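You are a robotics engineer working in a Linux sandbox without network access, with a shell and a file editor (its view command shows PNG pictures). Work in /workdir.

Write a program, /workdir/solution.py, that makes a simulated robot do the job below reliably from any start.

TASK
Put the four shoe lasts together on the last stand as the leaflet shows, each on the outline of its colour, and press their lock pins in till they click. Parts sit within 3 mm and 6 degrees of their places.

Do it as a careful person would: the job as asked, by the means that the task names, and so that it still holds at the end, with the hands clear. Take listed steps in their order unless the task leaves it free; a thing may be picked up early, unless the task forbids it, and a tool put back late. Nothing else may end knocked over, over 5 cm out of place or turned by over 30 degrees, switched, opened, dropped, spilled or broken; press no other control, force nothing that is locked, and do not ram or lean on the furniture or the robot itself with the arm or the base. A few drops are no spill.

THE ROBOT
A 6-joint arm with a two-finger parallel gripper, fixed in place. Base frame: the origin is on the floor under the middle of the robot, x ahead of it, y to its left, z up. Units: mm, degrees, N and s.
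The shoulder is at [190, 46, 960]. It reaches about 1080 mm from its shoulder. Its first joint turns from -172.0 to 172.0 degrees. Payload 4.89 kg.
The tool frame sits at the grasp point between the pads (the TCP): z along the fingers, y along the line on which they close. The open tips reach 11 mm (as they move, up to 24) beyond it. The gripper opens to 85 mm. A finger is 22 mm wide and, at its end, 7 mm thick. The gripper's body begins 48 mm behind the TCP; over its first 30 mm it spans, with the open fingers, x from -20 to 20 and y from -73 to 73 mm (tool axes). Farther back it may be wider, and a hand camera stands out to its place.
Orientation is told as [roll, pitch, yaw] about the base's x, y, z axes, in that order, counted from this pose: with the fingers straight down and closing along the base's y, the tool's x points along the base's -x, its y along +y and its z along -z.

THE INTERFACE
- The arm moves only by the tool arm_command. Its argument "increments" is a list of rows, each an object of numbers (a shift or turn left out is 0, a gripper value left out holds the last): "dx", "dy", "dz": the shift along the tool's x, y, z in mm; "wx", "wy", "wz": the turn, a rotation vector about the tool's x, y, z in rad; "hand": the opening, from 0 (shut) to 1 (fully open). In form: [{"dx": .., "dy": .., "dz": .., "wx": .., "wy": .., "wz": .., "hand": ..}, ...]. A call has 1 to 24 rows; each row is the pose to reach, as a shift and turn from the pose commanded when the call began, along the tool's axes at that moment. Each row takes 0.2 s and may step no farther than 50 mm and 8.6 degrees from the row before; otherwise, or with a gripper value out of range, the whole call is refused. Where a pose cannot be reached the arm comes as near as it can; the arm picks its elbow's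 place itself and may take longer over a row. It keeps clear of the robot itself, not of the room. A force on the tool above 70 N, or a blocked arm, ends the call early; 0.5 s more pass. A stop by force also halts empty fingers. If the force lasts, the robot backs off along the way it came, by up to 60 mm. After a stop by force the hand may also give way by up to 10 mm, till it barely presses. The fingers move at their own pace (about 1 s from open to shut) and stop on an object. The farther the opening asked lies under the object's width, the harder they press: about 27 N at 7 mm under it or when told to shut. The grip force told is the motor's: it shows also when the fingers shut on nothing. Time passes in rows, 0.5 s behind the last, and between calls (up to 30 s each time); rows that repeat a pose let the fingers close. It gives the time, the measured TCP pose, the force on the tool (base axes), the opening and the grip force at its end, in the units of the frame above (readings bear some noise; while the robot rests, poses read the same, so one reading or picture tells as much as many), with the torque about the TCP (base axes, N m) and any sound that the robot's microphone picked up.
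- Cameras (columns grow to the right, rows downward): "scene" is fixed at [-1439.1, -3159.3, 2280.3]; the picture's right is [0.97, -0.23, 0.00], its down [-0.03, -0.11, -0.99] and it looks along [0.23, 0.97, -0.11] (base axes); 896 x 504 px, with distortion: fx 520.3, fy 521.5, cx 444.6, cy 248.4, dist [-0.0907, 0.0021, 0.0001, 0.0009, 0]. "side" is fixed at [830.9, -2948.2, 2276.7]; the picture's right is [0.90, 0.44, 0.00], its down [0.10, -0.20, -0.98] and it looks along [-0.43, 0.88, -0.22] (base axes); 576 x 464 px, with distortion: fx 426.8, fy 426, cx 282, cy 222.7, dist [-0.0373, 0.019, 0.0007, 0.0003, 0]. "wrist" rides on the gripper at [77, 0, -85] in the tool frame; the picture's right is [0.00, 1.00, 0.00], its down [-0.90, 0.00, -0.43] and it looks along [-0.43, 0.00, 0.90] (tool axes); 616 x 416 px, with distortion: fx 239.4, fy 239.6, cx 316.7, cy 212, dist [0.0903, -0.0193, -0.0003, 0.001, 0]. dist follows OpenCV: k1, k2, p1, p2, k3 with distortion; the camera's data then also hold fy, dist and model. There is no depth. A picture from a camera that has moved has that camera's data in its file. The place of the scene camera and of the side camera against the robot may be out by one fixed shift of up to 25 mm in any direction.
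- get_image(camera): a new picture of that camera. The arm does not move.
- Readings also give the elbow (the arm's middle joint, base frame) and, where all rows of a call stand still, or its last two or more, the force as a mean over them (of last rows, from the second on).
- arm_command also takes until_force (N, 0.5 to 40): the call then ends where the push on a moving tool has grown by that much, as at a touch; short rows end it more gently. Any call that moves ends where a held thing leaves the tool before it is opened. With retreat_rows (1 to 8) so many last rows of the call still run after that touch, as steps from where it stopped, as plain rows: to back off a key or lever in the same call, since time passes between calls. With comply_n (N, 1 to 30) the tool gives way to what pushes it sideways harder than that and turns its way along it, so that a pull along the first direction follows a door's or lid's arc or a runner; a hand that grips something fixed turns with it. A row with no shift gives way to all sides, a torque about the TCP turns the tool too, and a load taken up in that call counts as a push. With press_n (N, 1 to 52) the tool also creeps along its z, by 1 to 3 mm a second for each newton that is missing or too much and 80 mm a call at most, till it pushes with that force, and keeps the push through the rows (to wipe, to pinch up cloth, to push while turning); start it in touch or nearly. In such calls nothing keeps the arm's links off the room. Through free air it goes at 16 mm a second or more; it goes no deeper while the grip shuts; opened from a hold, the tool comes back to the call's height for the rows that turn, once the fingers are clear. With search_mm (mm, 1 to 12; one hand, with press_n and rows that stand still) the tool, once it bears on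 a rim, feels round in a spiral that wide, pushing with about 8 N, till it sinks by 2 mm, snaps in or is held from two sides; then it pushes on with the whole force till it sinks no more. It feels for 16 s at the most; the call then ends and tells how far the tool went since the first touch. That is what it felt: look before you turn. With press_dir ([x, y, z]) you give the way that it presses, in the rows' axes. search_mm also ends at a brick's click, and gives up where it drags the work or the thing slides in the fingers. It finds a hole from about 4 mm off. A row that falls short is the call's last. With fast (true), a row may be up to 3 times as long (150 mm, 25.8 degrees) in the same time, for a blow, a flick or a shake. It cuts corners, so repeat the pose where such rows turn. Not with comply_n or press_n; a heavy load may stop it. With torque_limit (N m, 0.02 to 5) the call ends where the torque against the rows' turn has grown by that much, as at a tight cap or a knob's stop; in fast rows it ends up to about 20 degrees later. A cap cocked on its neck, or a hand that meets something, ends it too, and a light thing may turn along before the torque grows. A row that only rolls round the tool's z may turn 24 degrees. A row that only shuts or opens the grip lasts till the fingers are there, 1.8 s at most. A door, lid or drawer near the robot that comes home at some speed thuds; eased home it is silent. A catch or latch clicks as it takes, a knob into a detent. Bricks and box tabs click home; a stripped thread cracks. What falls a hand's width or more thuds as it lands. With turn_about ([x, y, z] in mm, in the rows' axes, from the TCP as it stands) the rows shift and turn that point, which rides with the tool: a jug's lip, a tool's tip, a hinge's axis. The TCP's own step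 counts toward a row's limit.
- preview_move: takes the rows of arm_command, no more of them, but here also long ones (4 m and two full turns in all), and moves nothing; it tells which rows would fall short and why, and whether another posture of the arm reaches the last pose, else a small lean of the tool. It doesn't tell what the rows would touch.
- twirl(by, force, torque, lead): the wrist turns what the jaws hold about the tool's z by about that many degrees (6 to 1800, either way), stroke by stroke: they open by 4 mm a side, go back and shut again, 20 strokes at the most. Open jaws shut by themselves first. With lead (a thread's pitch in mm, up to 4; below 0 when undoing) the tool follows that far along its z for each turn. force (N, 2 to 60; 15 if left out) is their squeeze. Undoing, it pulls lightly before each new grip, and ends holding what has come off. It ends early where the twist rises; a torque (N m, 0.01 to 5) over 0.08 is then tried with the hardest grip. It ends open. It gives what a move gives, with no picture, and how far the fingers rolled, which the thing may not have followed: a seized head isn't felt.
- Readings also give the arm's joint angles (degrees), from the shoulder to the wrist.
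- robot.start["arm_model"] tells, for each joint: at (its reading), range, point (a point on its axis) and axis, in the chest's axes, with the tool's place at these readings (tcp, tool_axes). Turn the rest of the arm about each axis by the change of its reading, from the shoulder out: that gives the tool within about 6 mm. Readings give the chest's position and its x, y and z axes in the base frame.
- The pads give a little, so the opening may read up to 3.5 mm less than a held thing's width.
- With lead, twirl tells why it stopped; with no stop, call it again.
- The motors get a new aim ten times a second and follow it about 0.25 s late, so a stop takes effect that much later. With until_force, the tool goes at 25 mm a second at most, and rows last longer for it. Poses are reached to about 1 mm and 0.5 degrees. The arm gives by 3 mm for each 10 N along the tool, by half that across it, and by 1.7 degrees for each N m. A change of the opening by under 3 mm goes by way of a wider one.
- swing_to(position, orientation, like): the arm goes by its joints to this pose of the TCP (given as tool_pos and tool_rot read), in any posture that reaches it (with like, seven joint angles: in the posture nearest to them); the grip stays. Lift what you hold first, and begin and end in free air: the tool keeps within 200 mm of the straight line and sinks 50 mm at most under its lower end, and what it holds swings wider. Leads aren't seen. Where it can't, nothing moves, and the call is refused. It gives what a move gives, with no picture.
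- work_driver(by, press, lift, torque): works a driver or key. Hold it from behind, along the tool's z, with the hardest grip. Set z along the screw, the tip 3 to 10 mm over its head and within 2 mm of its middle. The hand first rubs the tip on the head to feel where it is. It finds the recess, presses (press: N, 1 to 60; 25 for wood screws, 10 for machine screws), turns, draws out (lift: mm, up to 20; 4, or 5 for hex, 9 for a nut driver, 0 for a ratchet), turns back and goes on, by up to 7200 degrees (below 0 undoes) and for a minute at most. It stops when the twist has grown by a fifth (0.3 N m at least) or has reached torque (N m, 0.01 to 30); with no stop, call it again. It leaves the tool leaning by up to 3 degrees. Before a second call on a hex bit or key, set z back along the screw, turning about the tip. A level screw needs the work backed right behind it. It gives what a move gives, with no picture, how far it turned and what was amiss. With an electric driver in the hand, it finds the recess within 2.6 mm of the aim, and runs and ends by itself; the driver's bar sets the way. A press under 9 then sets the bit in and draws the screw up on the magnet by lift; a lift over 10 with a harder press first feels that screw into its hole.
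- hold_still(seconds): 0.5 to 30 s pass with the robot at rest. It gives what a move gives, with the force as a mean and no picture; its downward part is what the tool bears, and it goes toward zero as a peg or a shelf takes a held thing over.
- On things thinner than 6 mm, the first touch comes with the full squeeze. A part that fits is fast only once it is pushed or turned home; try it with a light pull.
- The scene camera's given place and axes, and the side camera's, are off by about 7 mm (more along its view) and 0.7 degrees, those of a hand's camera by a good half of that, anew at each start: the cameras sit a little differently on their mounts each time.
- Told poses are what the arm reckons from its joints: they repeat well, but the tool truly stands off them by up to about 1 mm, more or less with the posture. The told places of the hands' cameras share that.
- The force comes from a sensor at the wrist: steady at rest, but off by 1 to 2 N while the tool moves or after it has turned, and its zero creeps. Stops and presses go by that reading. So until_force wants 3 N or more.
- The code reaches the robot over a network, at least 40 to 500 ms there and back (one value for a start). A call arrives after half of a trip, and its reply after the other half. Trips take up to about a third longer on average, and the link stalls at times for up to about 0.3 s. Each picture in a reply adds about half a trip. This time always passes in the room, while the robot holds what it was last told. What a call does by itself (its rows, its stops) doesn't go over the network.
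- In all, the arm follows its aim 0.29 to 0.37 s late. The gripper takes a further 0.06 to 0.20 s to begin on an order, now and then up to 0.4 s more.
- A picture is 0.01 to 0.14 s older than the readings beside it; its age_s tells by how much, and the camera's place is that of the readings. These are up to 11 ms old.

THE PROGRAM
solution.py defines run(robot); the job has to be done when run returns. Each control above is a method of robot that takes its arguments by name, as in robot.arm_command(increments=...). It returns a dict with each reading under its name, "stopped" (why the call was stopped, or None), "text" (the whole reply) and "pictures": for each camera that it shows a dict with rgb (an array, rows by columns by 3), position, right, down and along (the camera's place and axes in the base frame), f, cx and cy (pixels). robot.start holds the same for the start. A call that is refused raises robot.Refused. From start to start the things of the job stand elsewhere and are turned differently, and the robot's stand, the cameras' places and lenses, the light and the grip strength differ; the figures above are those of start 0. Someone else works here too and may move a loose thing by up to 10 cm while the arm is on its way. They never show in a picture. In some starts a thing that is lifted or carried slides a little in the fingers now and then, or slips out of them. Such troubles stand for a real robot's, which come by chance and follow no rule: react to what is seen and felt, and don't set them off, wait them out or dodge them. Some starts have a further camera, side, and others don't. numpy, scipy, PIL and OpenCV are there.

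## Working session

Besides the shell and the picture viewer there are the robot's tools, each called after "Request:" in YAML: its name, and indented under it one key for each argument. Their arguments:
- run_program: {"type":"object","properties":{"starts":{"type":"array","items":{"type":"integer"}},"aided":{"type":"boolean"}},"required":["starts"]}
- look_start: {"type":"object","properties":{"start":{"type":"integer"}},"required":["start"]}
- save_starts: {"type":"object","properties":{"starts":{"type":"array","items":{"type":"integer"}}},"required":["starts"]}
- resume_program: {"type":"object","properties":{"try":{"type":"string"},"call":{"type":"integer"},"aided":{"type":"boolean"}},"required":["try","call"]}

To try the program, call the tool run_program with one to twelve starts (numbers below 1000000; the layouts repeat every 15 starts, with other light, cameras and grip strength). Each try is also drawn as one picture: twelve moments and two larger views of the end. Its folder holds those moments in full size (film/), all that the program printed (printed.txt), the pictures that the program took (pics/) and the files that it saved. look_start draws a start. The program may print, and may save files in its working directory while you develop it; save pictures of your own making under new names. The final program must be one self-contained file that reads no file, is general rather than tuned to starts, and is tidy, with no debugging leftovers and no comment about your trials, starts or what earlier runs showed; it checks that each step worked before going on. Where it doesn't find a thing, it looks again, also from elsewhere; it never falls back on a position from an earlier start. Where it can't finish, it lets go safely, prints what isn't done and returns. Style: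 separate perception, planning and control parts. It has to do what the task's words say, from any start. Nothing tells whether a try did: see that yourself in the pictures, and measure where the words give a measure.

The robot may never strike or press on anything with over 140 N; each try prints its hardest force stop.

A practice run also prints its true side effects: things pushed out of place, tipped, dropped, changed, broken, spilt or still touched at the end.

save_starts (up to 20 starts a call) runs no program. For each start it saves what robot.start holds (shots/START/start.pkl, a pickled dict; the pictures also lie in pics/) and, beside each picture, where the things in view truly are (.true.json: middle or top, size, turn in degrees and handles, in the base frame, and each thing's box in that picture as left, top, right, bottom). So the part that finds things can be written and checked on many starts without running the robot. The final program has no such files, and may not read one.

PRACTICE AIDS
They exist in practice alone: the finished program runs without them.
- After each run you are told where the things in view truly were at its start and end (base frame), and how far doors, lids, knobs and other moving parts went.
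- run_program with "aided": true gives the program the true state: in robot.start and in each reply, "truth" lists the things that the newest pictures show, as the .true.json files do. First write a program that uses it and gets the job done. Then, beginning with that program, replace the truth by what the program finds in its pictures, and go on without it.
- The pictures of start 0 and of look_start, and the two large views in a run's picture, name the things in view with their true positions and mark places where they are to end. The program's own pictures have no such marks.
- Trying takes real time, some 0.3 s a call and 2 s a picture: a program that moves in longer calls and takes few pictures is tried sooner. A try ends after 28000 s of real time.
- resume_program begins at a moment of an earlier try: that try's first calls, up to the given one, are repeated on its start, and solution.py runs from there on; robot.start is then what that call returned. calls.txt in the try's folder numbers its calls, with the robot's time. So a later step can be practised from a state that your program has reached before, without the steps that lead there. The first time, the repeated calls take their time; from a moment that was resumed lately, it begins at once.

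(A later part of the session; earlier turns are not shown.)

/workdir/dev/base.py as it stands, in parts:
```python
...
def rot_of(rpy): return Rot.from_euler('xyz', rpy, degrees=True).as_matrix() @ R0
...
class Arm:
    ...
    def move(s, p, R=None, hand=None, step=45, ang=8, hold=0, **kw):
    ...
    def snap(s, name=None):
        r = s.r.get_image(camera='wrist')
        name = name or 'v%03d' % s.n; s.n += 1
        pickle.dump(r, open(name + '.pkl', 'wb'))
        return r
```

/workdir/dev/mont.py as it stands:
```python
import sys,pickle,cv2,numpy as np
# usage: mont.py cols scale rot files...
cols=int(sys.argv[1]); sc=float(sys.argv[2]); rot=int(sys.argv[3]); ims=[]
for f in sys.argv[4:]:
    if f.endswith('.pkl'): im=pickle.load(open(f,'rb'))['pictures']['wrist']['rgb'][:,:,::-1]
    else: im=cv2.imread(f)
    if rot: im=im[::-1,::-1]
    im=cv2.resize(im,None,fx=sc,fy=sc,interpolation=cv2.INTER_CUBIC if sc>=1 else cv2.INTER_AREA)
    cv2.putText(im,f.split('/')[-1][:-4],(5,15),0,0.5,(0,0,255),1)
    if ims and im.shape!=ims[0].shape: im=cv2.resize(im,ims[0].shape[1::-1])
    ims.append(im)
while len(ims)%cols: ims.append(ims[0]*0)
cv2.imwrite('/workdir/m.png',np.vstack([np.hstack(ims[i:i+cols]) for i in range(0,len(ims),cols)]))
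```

View /workdir/m.png

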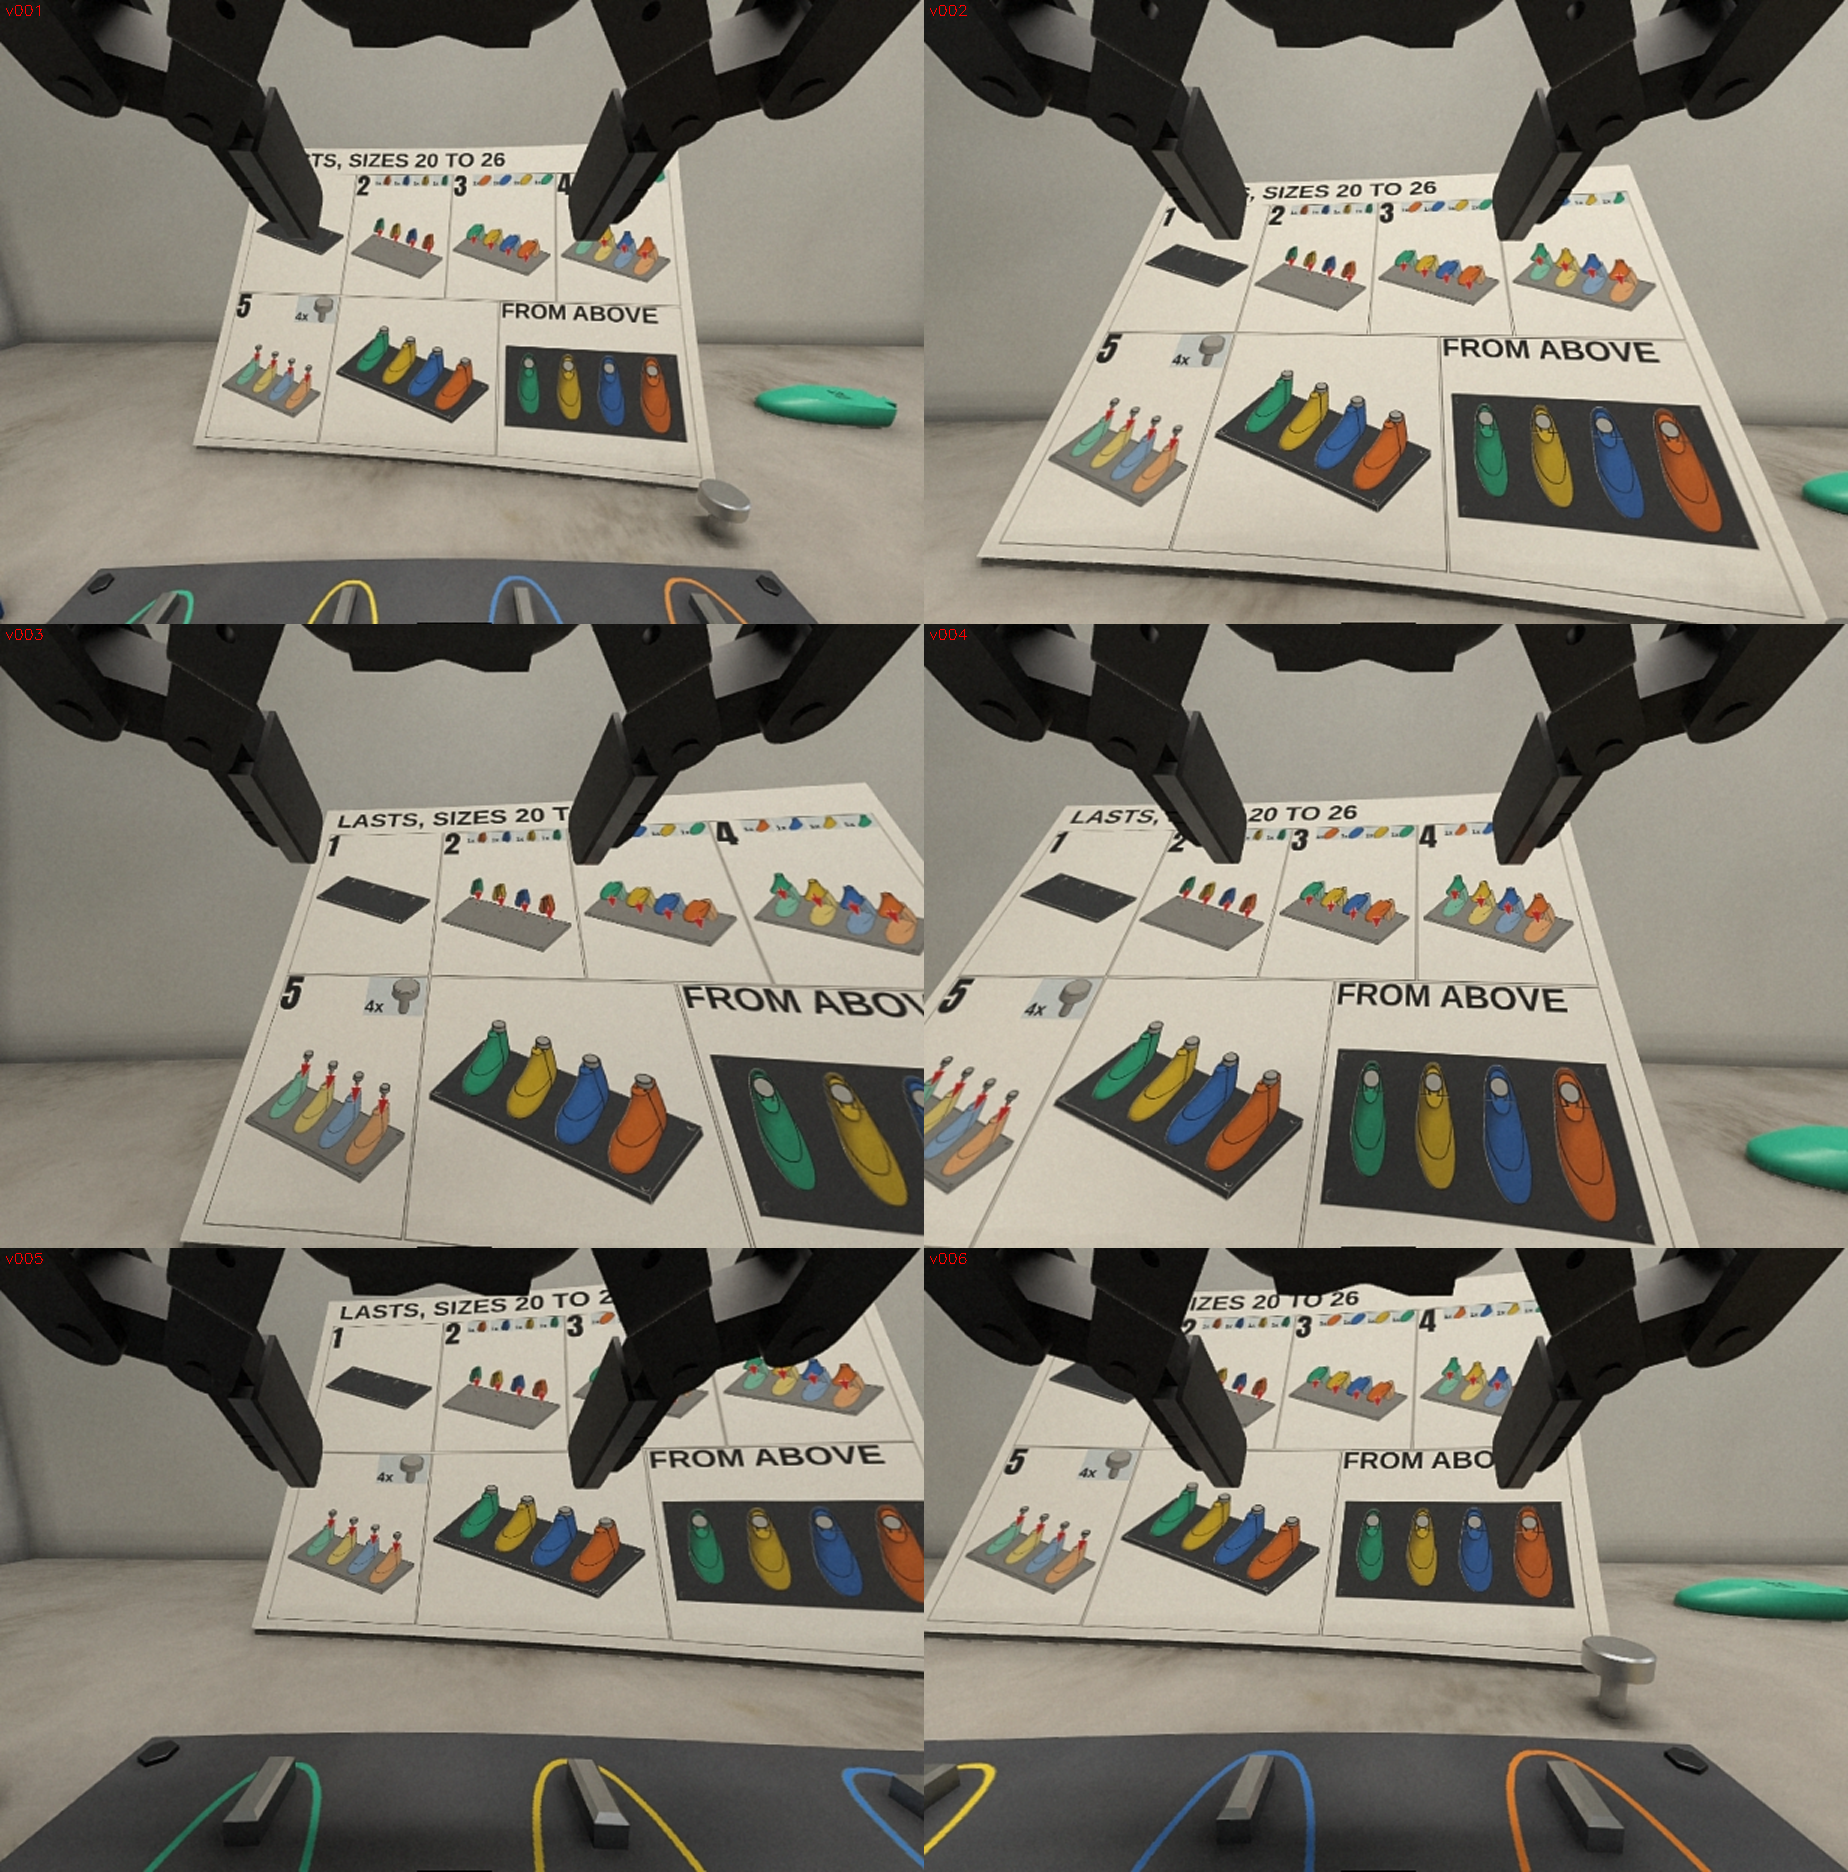

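```bash
cd /workdir; python dev/mont.py 2 1.5 1 runs/003_start12/v00[0789].pkl
```

```text
(no output)
```

View /workdir/m.png

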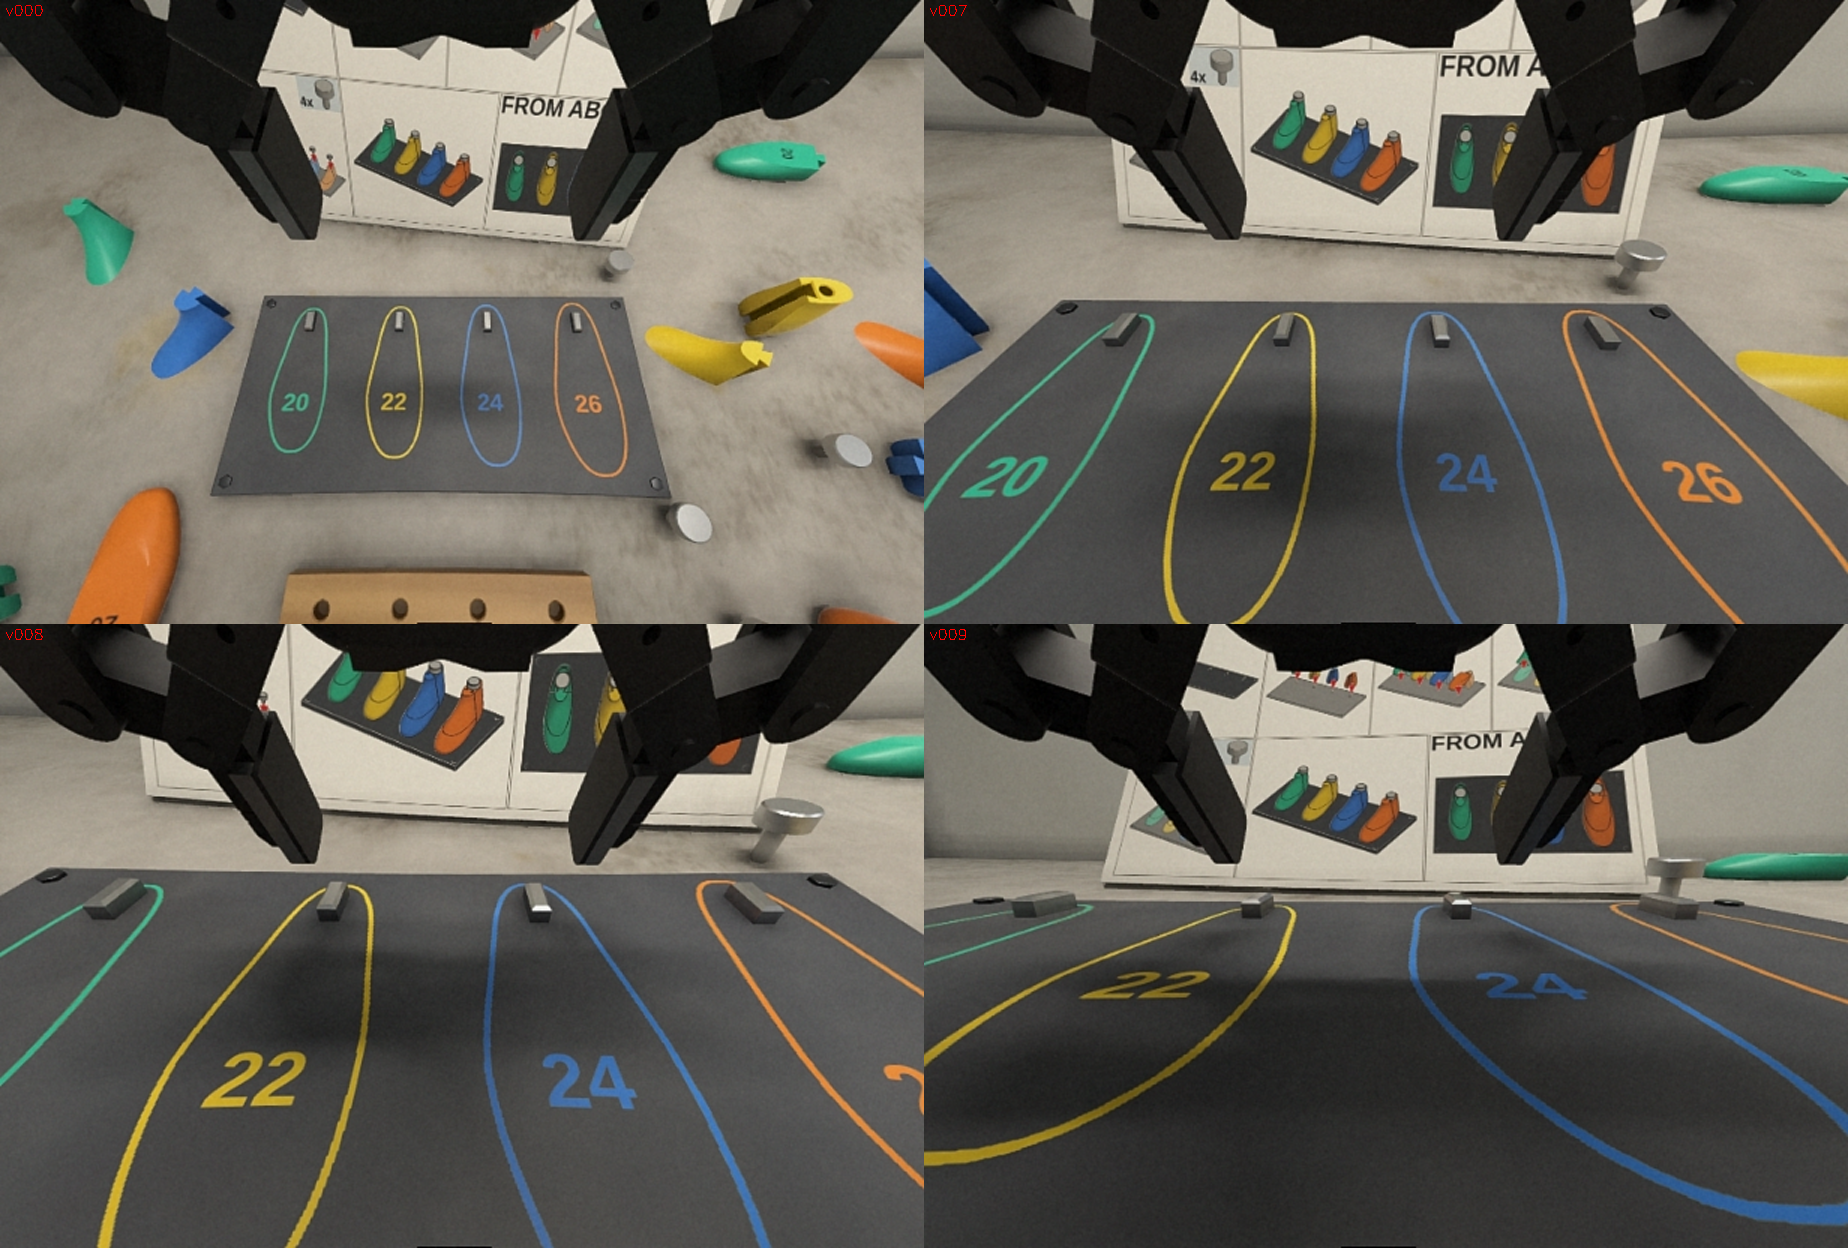

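```bash
cd /workdir; python - <<'EOF'
s=open('dev/base.py').read()
s=s.replace("        pickle.dump(r, open","        r['pose']=(s.last['tool_pos'],s.last['tool_rot']); r['cmd']=(s.p,s.R); r['gap']=s.last['finger_gap']; r['joints']=s.last['joint angles']\n        pickle.dump(r, open")
s+='''
CAM = np.array([77.0, 0, -84.5])
def look_pose(target, yaw, tilt, dist, off=15.0):
    R = rot_of([0, -tilt, yaw]); a = np.radians(off)
    ray = R @ np.array([-np.sin(a), 0, np.cos(a)])
    return np.array(target, float) - dist*ray - R @ CAM, R
def truth(r, name): return [t for t in r['truth'] if t['name'] == name]
'''
open('dev/base.py','w').write(s)
EOF
cat > dev/e2.py <<'EOF'
def run(robot):
    a = Arm(robot)
    def go(p,R,name):
        r=a.move(p,R,hold=2); print(name,np.round(p),r['tool_pos'],r['tool_rot'],r['joint angles']); a.snap(name)
    k=0
    for yaw,tilt,dist,tx in [(0,0,330,690),(0,0,220,690),(0,25,230,690),(-45,0,270,690),(-90,0,300,680),(-90,25,260,680),(-135,0,330,670),(-170,0,330,660),(-90,0,220,680),(0,-15,260,680),(45,0,270,690),(90,0,300,680),(90,25,260,680),(135,0,330,670),(60,0,330,670)]:
        p,R=look_pose([tx,-80,748],yaw,tilt,dist,12); go(p,R,'stand%02d'%k); k+=1
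    for nm,short in [('blue instep block','bi'),('orange last forepart','of'),('blue last heel','bh'),('orange last heel','oh'),('orange instep block','oi')]:
        c=np.array(truth(robot.start,nm)[0]['centre'])
        a.move([c[0],c[1],950],rot_of([0,0,0]))
        j1=a.last['joint angles'][0]
        yaws=j1+np.array([-160,-120,-80,-40,0,40,80,120,160]); k=0
        a.move([c[0],c[1],950],rot_of([0,0,j1-80])); a.move([c[0],c[1],950],rot_of([0,0,j1-160]))
        for yaw in yaws:
            d=130
            while True:
                p,R=look_pose(c,yaw,20 if abs(yaw)<125 or c[0]<600 else 5,d,25)
                if p[2]>838: break
                d+=3
            go(p,R,short+'%02d'%k); k+=1
        for yaw in yaws[::-2]:
            p,R=look_pose([c[0],c[1],790],yaw,0,135,8)
            go(p,R,short+'%02d'%k); k+=1
        a.move([c[0],c[1],950],rot_of([0,0,j1-80]));a.move([c[0],c[1],950],rot_of([0,0,0]))
EOF
cat dev/base.py dev/e2.py > solution.py
```

```text
(no output)
```

Request:
run_program:
  starts: [12]
  aided: true

```text
start 12: the program ran to its end; ended at 381 s after 195 calls; force stops 0; side effects: none; picture: runs/004_start12/film.png
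truly, at the start (base frame, mm): green last heel middle [523.0, 240.0, 774.0], turned -53.0 degrees; green last forepart middle [952.0, -467.0, 751.0], turned 78.0 degrees; green instep block middle [823.0, 278.0, 763.0], turned -174.0 degrees; yellow last heel middle [748.0, -406.0, 774.0], turned 87.0 degrees; yellow last forepart middle [738.0, 422.0, 751.0], turned 180.0 degrees; yellow instep block middle [716.0, -324.0, 763.0], turned 58.0 degrees; blue last heel middle [542.0, 322.0, 774.0], turned 40.0 degrees; blue last forepart middle [613.0, -509.0, 751.0], turned -98.0 degrees; blue instep block middle [725.0, 163.0, 763.0], turned 143.0 degrees; orange last heel middle [510.0, -372.0, 774.0], turned -116.0 degrees; orange last forepart middle [538.0, 141.0, 751.0], turned 4.0 degrees; orange instep block middle [715.0, -518.0, 763.0], turned 44.0 degrees; lock pin middle [511.0, -297.0, 755.0], turned 99.0 degrees; lock pin middle [576.0, -271.0, 755.0], turned -21.0 degrees; lock pin middle [629.0, -403.0, 755.0], turned -107.0 degrees; lock pin middle [803.0, -266.0, 755.0], turned 76.0 degrees
truly, at the end (base frame, mm): green last heel middle [523.0, 240.0, 774.0], turned -53.0 degrees; green last forepart middle [952.0, -467.0, 751.0], turned 78.0 degrees; yellow last heel middle [748.0, -406.0, 774.0], turned 87.0 degrees; yellow instep block middle [716.0, -324.0, 763.0], turned 58.0 degrees; blue last forepart middle [613.0, -509.0, 751.0], turned -98.0 degrees; orange last heel middle [510.0, -372.0, 774.0], turned -116.0 degrees; orange last forepart middle [538.0, 141.0, 751.0], turned 4.0 degrees; orange instep block middle [715.0, -518.0, 763.0], turned 44.0 degrees; lock pin middle [511.0, -297.0, 755.0], turned 99.0 degrees; lock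 pin middle [576.0, -271.0, 755.0], turned -21.0 degrees; lock pin middle [629.0, -403.0, 755.0], turned -107.0 degrees; lock pin middle [803.0, -266.0, 755.0], turned 76.0 degrees; filter hood middle [625.0, -720.0, 751.0], turned 0.0 degrees; lamp module middle [645.0, -800.0, 751.0], turned 90.0 degrees
.0, 122.8, 157.3, 75.4, -45.8]
oh06 [ 496. -379.  838.] [495.5, -379.5, 837.8] [0.1, -19.9, 27.2] [-63.1, 23.2, 0.0, 113.4, 136.4, 70.1, -90.3]
oh07 [ 504. -387.  838.] [503.7, -386.8, 837.6] [-0.2, -19.9, 67.3] [-60.9, 28.4, 0.0, 100.7, 116.6, 74.3, -129.8]
oh08 [ 515. -387.  838.] [514.9, -387.3, 837.9] [-0.1, -20.0, 107.5] [-55.7, 33.4, 0.0, 90.1, 104.4, 84.3, -164.2]
oh09 [ 493. -316.  839.] [492.9, -316.8, 838.8] [0.1, -0.2, 107.3] [-50.7, 19.9, 0.0, 115.4, 135.1, 90.0, -158.0]
oh10 [ 562. -345.  839.] [561.6, -345.3, 838.5] [0.1, 0.0, 27.2] [-47.3, 27.7, 0.0, 103.0, 130.6, 89.9, -74.4]
oh11 [ 545. -418.  839.] [545.0, -418.8, 838.6] [0.0, 0.1, -52.9] [-52.9, 31.1, 0.0, 97.2, 128.2, 90.0, 0.0]
oh12 [ 470. -415.  839.] [471.1, -414.7, 838.3] [0.0, 0.0, -132.7] [-58.5, 24.9, 0.0, 107.6, 132.6, 90.0, 74.2]
oh13 [ 461. -340.  839.] [460.7, -340.7, 838.8] [0.1, 0.1, 147.3] [-55.1, 18.7, 0.0, 117.3, 136.2, 90.1, 157.6]
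oi00 [ 719. -520.  840.] [719.3, -520.1, 839.3] [0.1, -5.2, 152.6] [-46.9, 60.1, 0.0, 42.2, 97.4, 91.8, 160.6]
oi01 [ 720. -517.  840.] [720.0, -517.0, 839.4] [-0.1, -5.2, -167.5] [-46.0, 58.5, 0.0, 45.7, 101.5, 94.4, 121.6]
oi02 [ 718. -514.  840.] [717.9, -513.8, 839.3] [-0.1, -4.9, -127.6] [-45.8, 55.7, 0.0, 52.1, 108.4, 94.9, 81.8]
oi03 [ 714. -489.  840.] [714.1, -488.6, 839.9] [0.0, -20.2, -87.7] [-42.0, 48.7, 0.0, 71.6, 134.8, 104.3, 43.9]
oi04 [ 696. -497.  840.] [696.3, -496.3, 840.0] [0.1, -19.9, -47.8] [-47.5, 44.9, 0.0, 80.5, 145.3, 90.0, 0.3]
oi05 [ 686. -514.  840.] [687.0, -513.6, 839.7] [-0.1, -19.8, -7.4] [-53.0, 45.7, 0.0, 77.4, 137.3, 76.1, -43.9]
oi06 [ 691. -533.  840.] [691.1, -533.1, 839.6] [0.1, -19.9, 32.4] [-55.4, 51.9, 0.0, 61.5, 114.2, 70.1, -87.6]
oi07 [ 706. -546.  840.] [706.5, -544.5, 839.2] [0.2, -20.0, 72.5] [-53.8, 64.9, 0.0, 32.8, 85.4, 74.1, -128.1]
oi08 [ 726. -545.  840.] [716.6, -543.0, 838.9] [-0.2, -19.7, 95.5] [-51.7, 79.0, 0.0, 3.1, 65.4, 79.3, -148.7]
oi09 [ 693. -464.  839.] [708.1, -456.1, 838.1] [-0.3, 0.1, 95.8] [-44.9, 49.1, 0.0, 64.8, 114.2, 89.8, -140.7]
oi10 [ 764. -487.  839.] [769.8, -498.4, 838.0] [-0.5, 0.0, 15.5] [-43.9, 61.2, 0.0, 41.3, 102.9, 90.2, -59.4]
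oi11 [ 754. -561.  839.] [738.9, -567.0, 838.8] [-0.2, -0.4, -64.2] [-48.5, 65.2, 0.0, 33.4, 98.9, 90.3, 15.7]
oi12 [ 679. -564.  839.] [666.3, -548.0, 838.5] [0.4, 0.2, -144.1] [-51.6, 52.6, 0.0, 58.1, 111.2, 89.8, 92.5]
oi13 [ 663. -491.  839.] [670.3, -475.2, 837.2] [-0.3, 0.3, 136.7] [-48.0, 46.6, 0.0, 69.6, 116.5, 89.7, 175.3]
```

```bash
cd /workdir; python dev/mont.py 3 1 1 runs/004_start12/oh*.pkl
```

```text
(no output)
```

View /workdir/m.png

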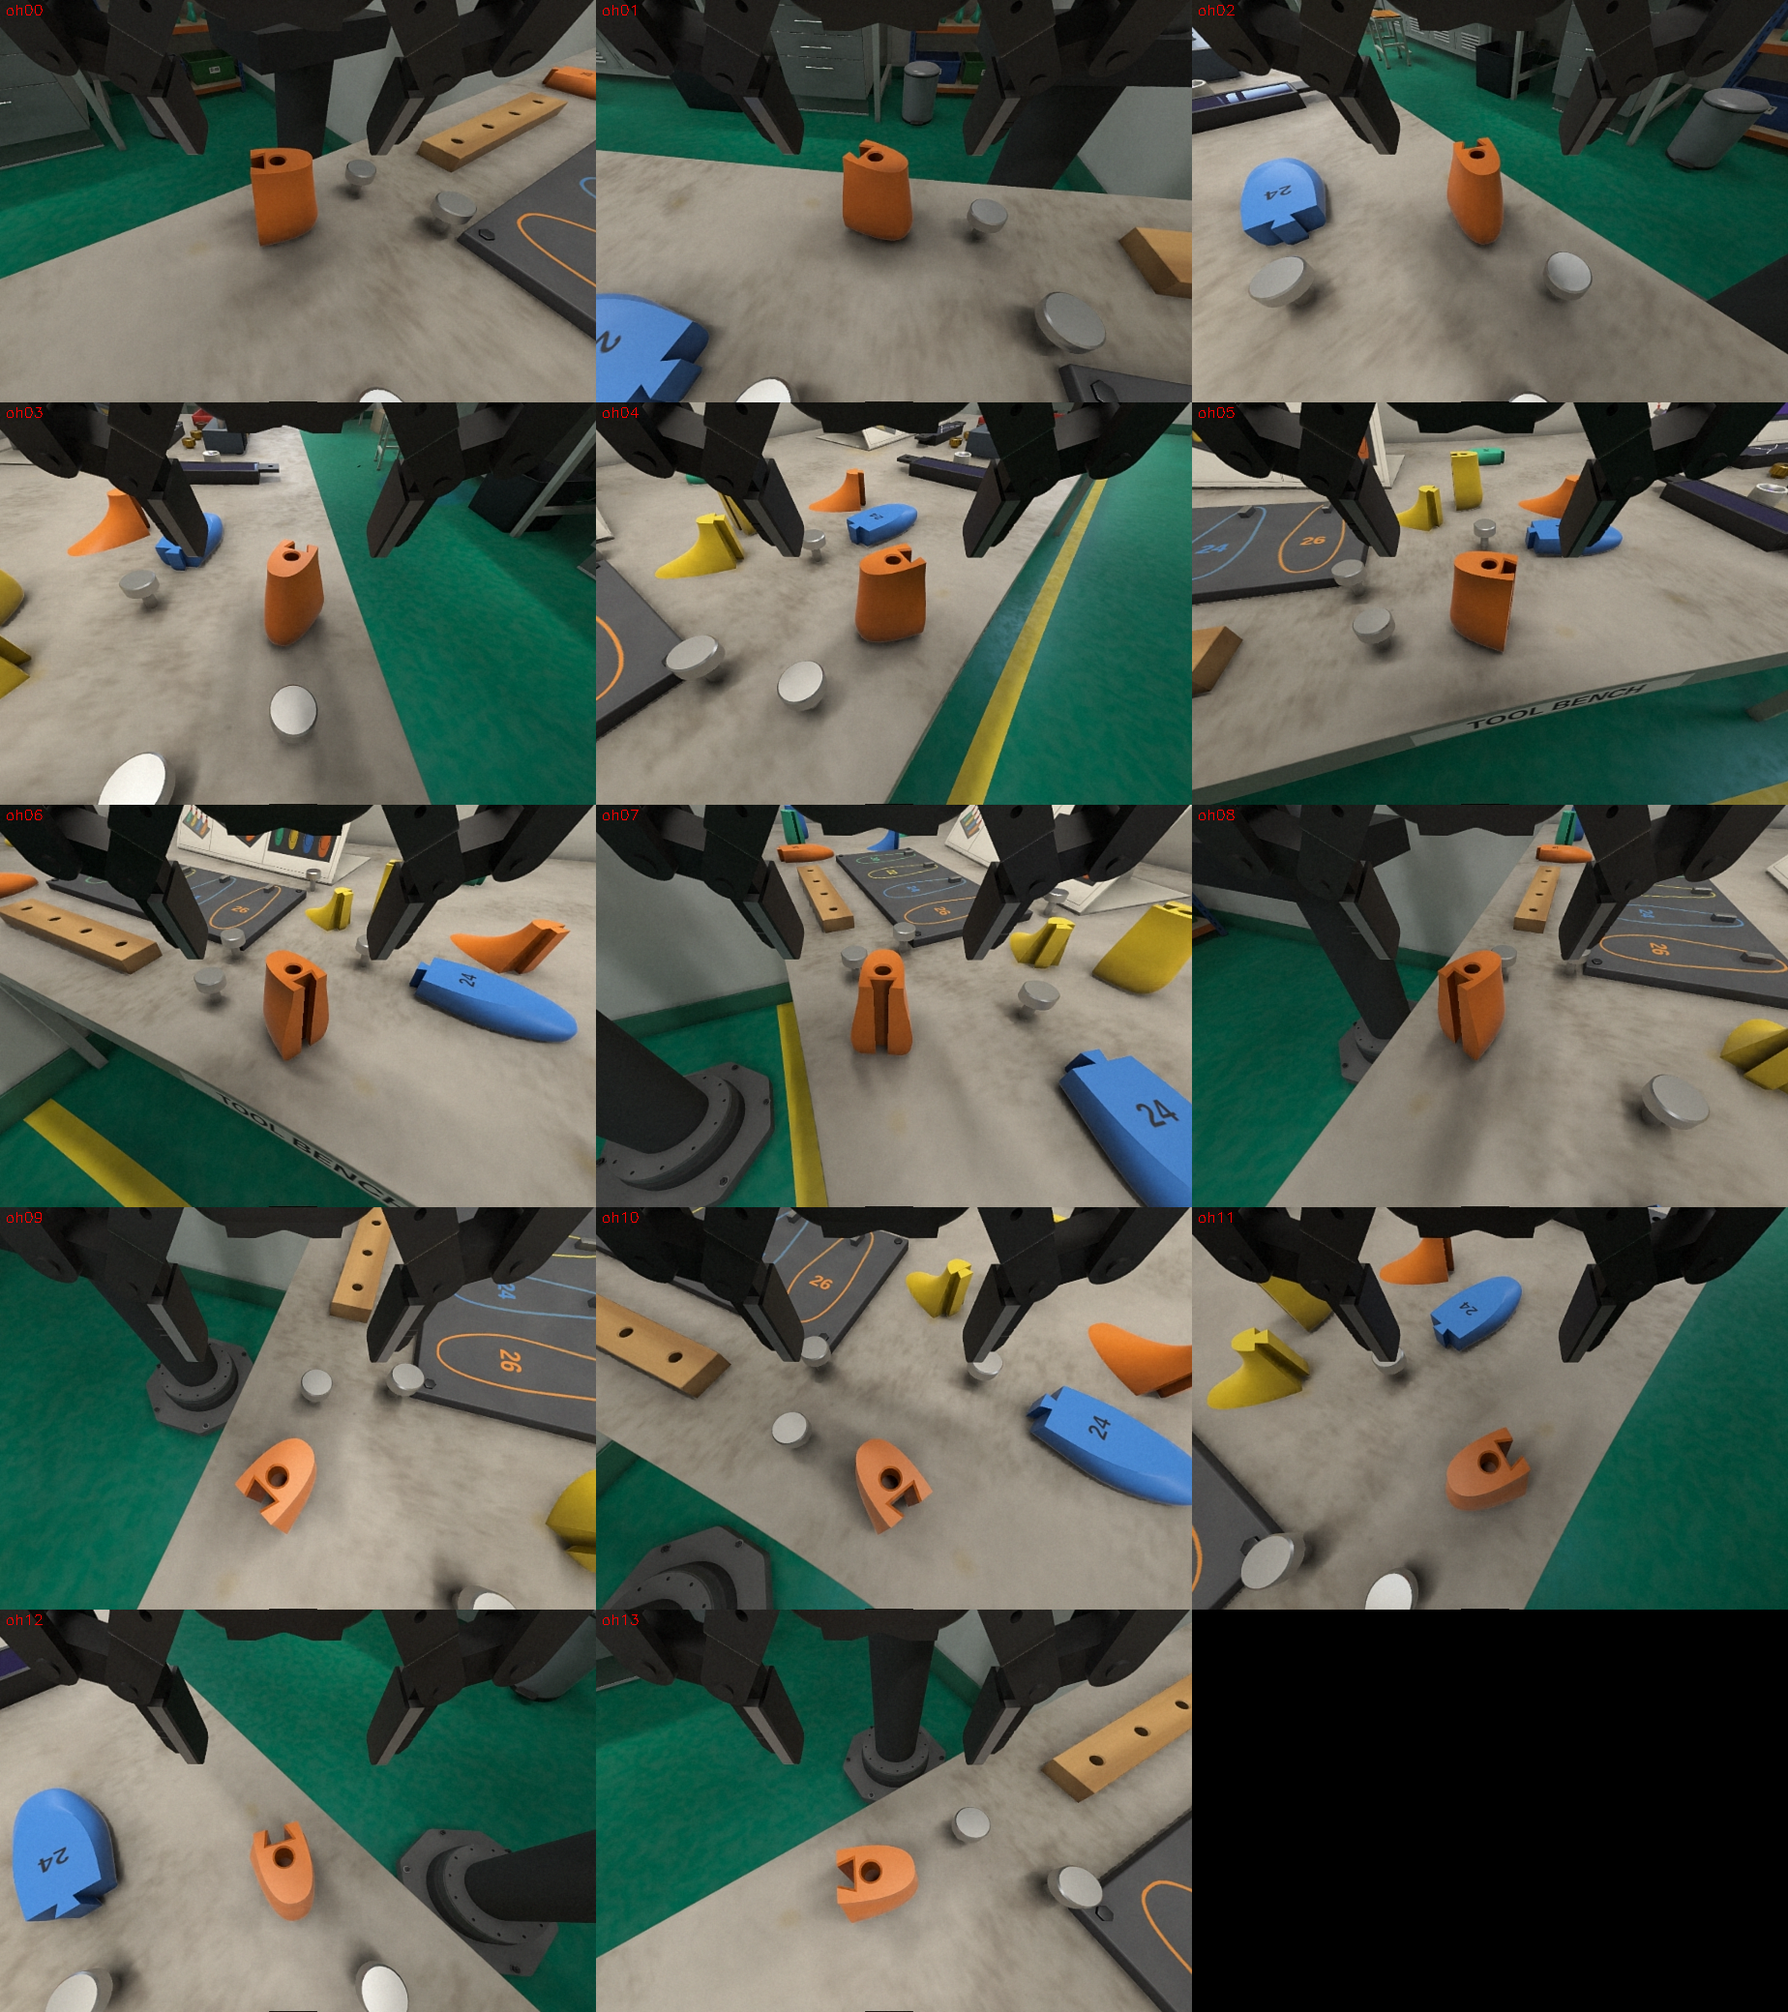

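```bash
cd /workdir; cat > dev/crop.py <<'EOF'
import sys,pickle,cv2,numpy as np,glob
def proj(c,P):
    M=np.array([c['right'],c['down'],c['along']]); q=(np.atleast_2d(P)-c['position'])@M.T
    K=np.array([[c['f'],0,c['cx']],[0,c['fy'],c['cy']],[0,0,1]])
    return cv2.projectPoints(q,np.zeros(3),np.zeros(3),K,c['dist'])[0][:,0]
ims=[]
for pre,P,h,ks in [('oh',[510,-372,780],62,[0,5,6,7,9,10,11,12]),('bi',[725,163,763],80,[0,1,2,3,4,5,6,7,9,10,11,12])]:
  for k in ks:
    c=pickle.load(open(f'runs/004_start12/{pre}{k:02d}.pkl','rb'))['pictures']['wrist']
    u,v=proj(c,np.array(P,float))[0]
    im=cv2.getRectSubPix(c['rgb'][:,:,::-1].copy(),(2*h,2*h),(round(u)+.5,round(v)+.5))[::-1,::-1]
    ims.append(cv2.resize(im,(400,400),interpolation=cv2.INTER_CUBIC))
cv2.imwrite('m.png',np.vstack([np.hstack(ims[i:i+4]) for i in range(0,len(ims),4)]))
ims=[]
for pre,P,h,ks in [('of',[538,141,751],115,[0,1,2,3,4,5,6,7,9,10,11,12])]:
  for k in ks:
    c=pickle.load(open(f'runs/004_start12/{pre}{k:02d}.pkl','rb'))['pictures']['wrist']
    u,v=proj(c,np.array(P,float))[0]
    im=cv2.getRectSubPix(c['rgb'][:,:,::-1].copy(),(2*h,2*h),(round(u)+.5,round(v)+.5))[::-1,::-1]
    ims.append(cv2.resize(im,(420,420),interpolation=cv2.INTER_CUBIC))
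cv2.imwrite('m2.png',np.vstack([np.hstack(ims[i:i+4]) for i in range(0,len(ims),4)]))
EOF
python dev/crop.py
```

```text
(no output)
```

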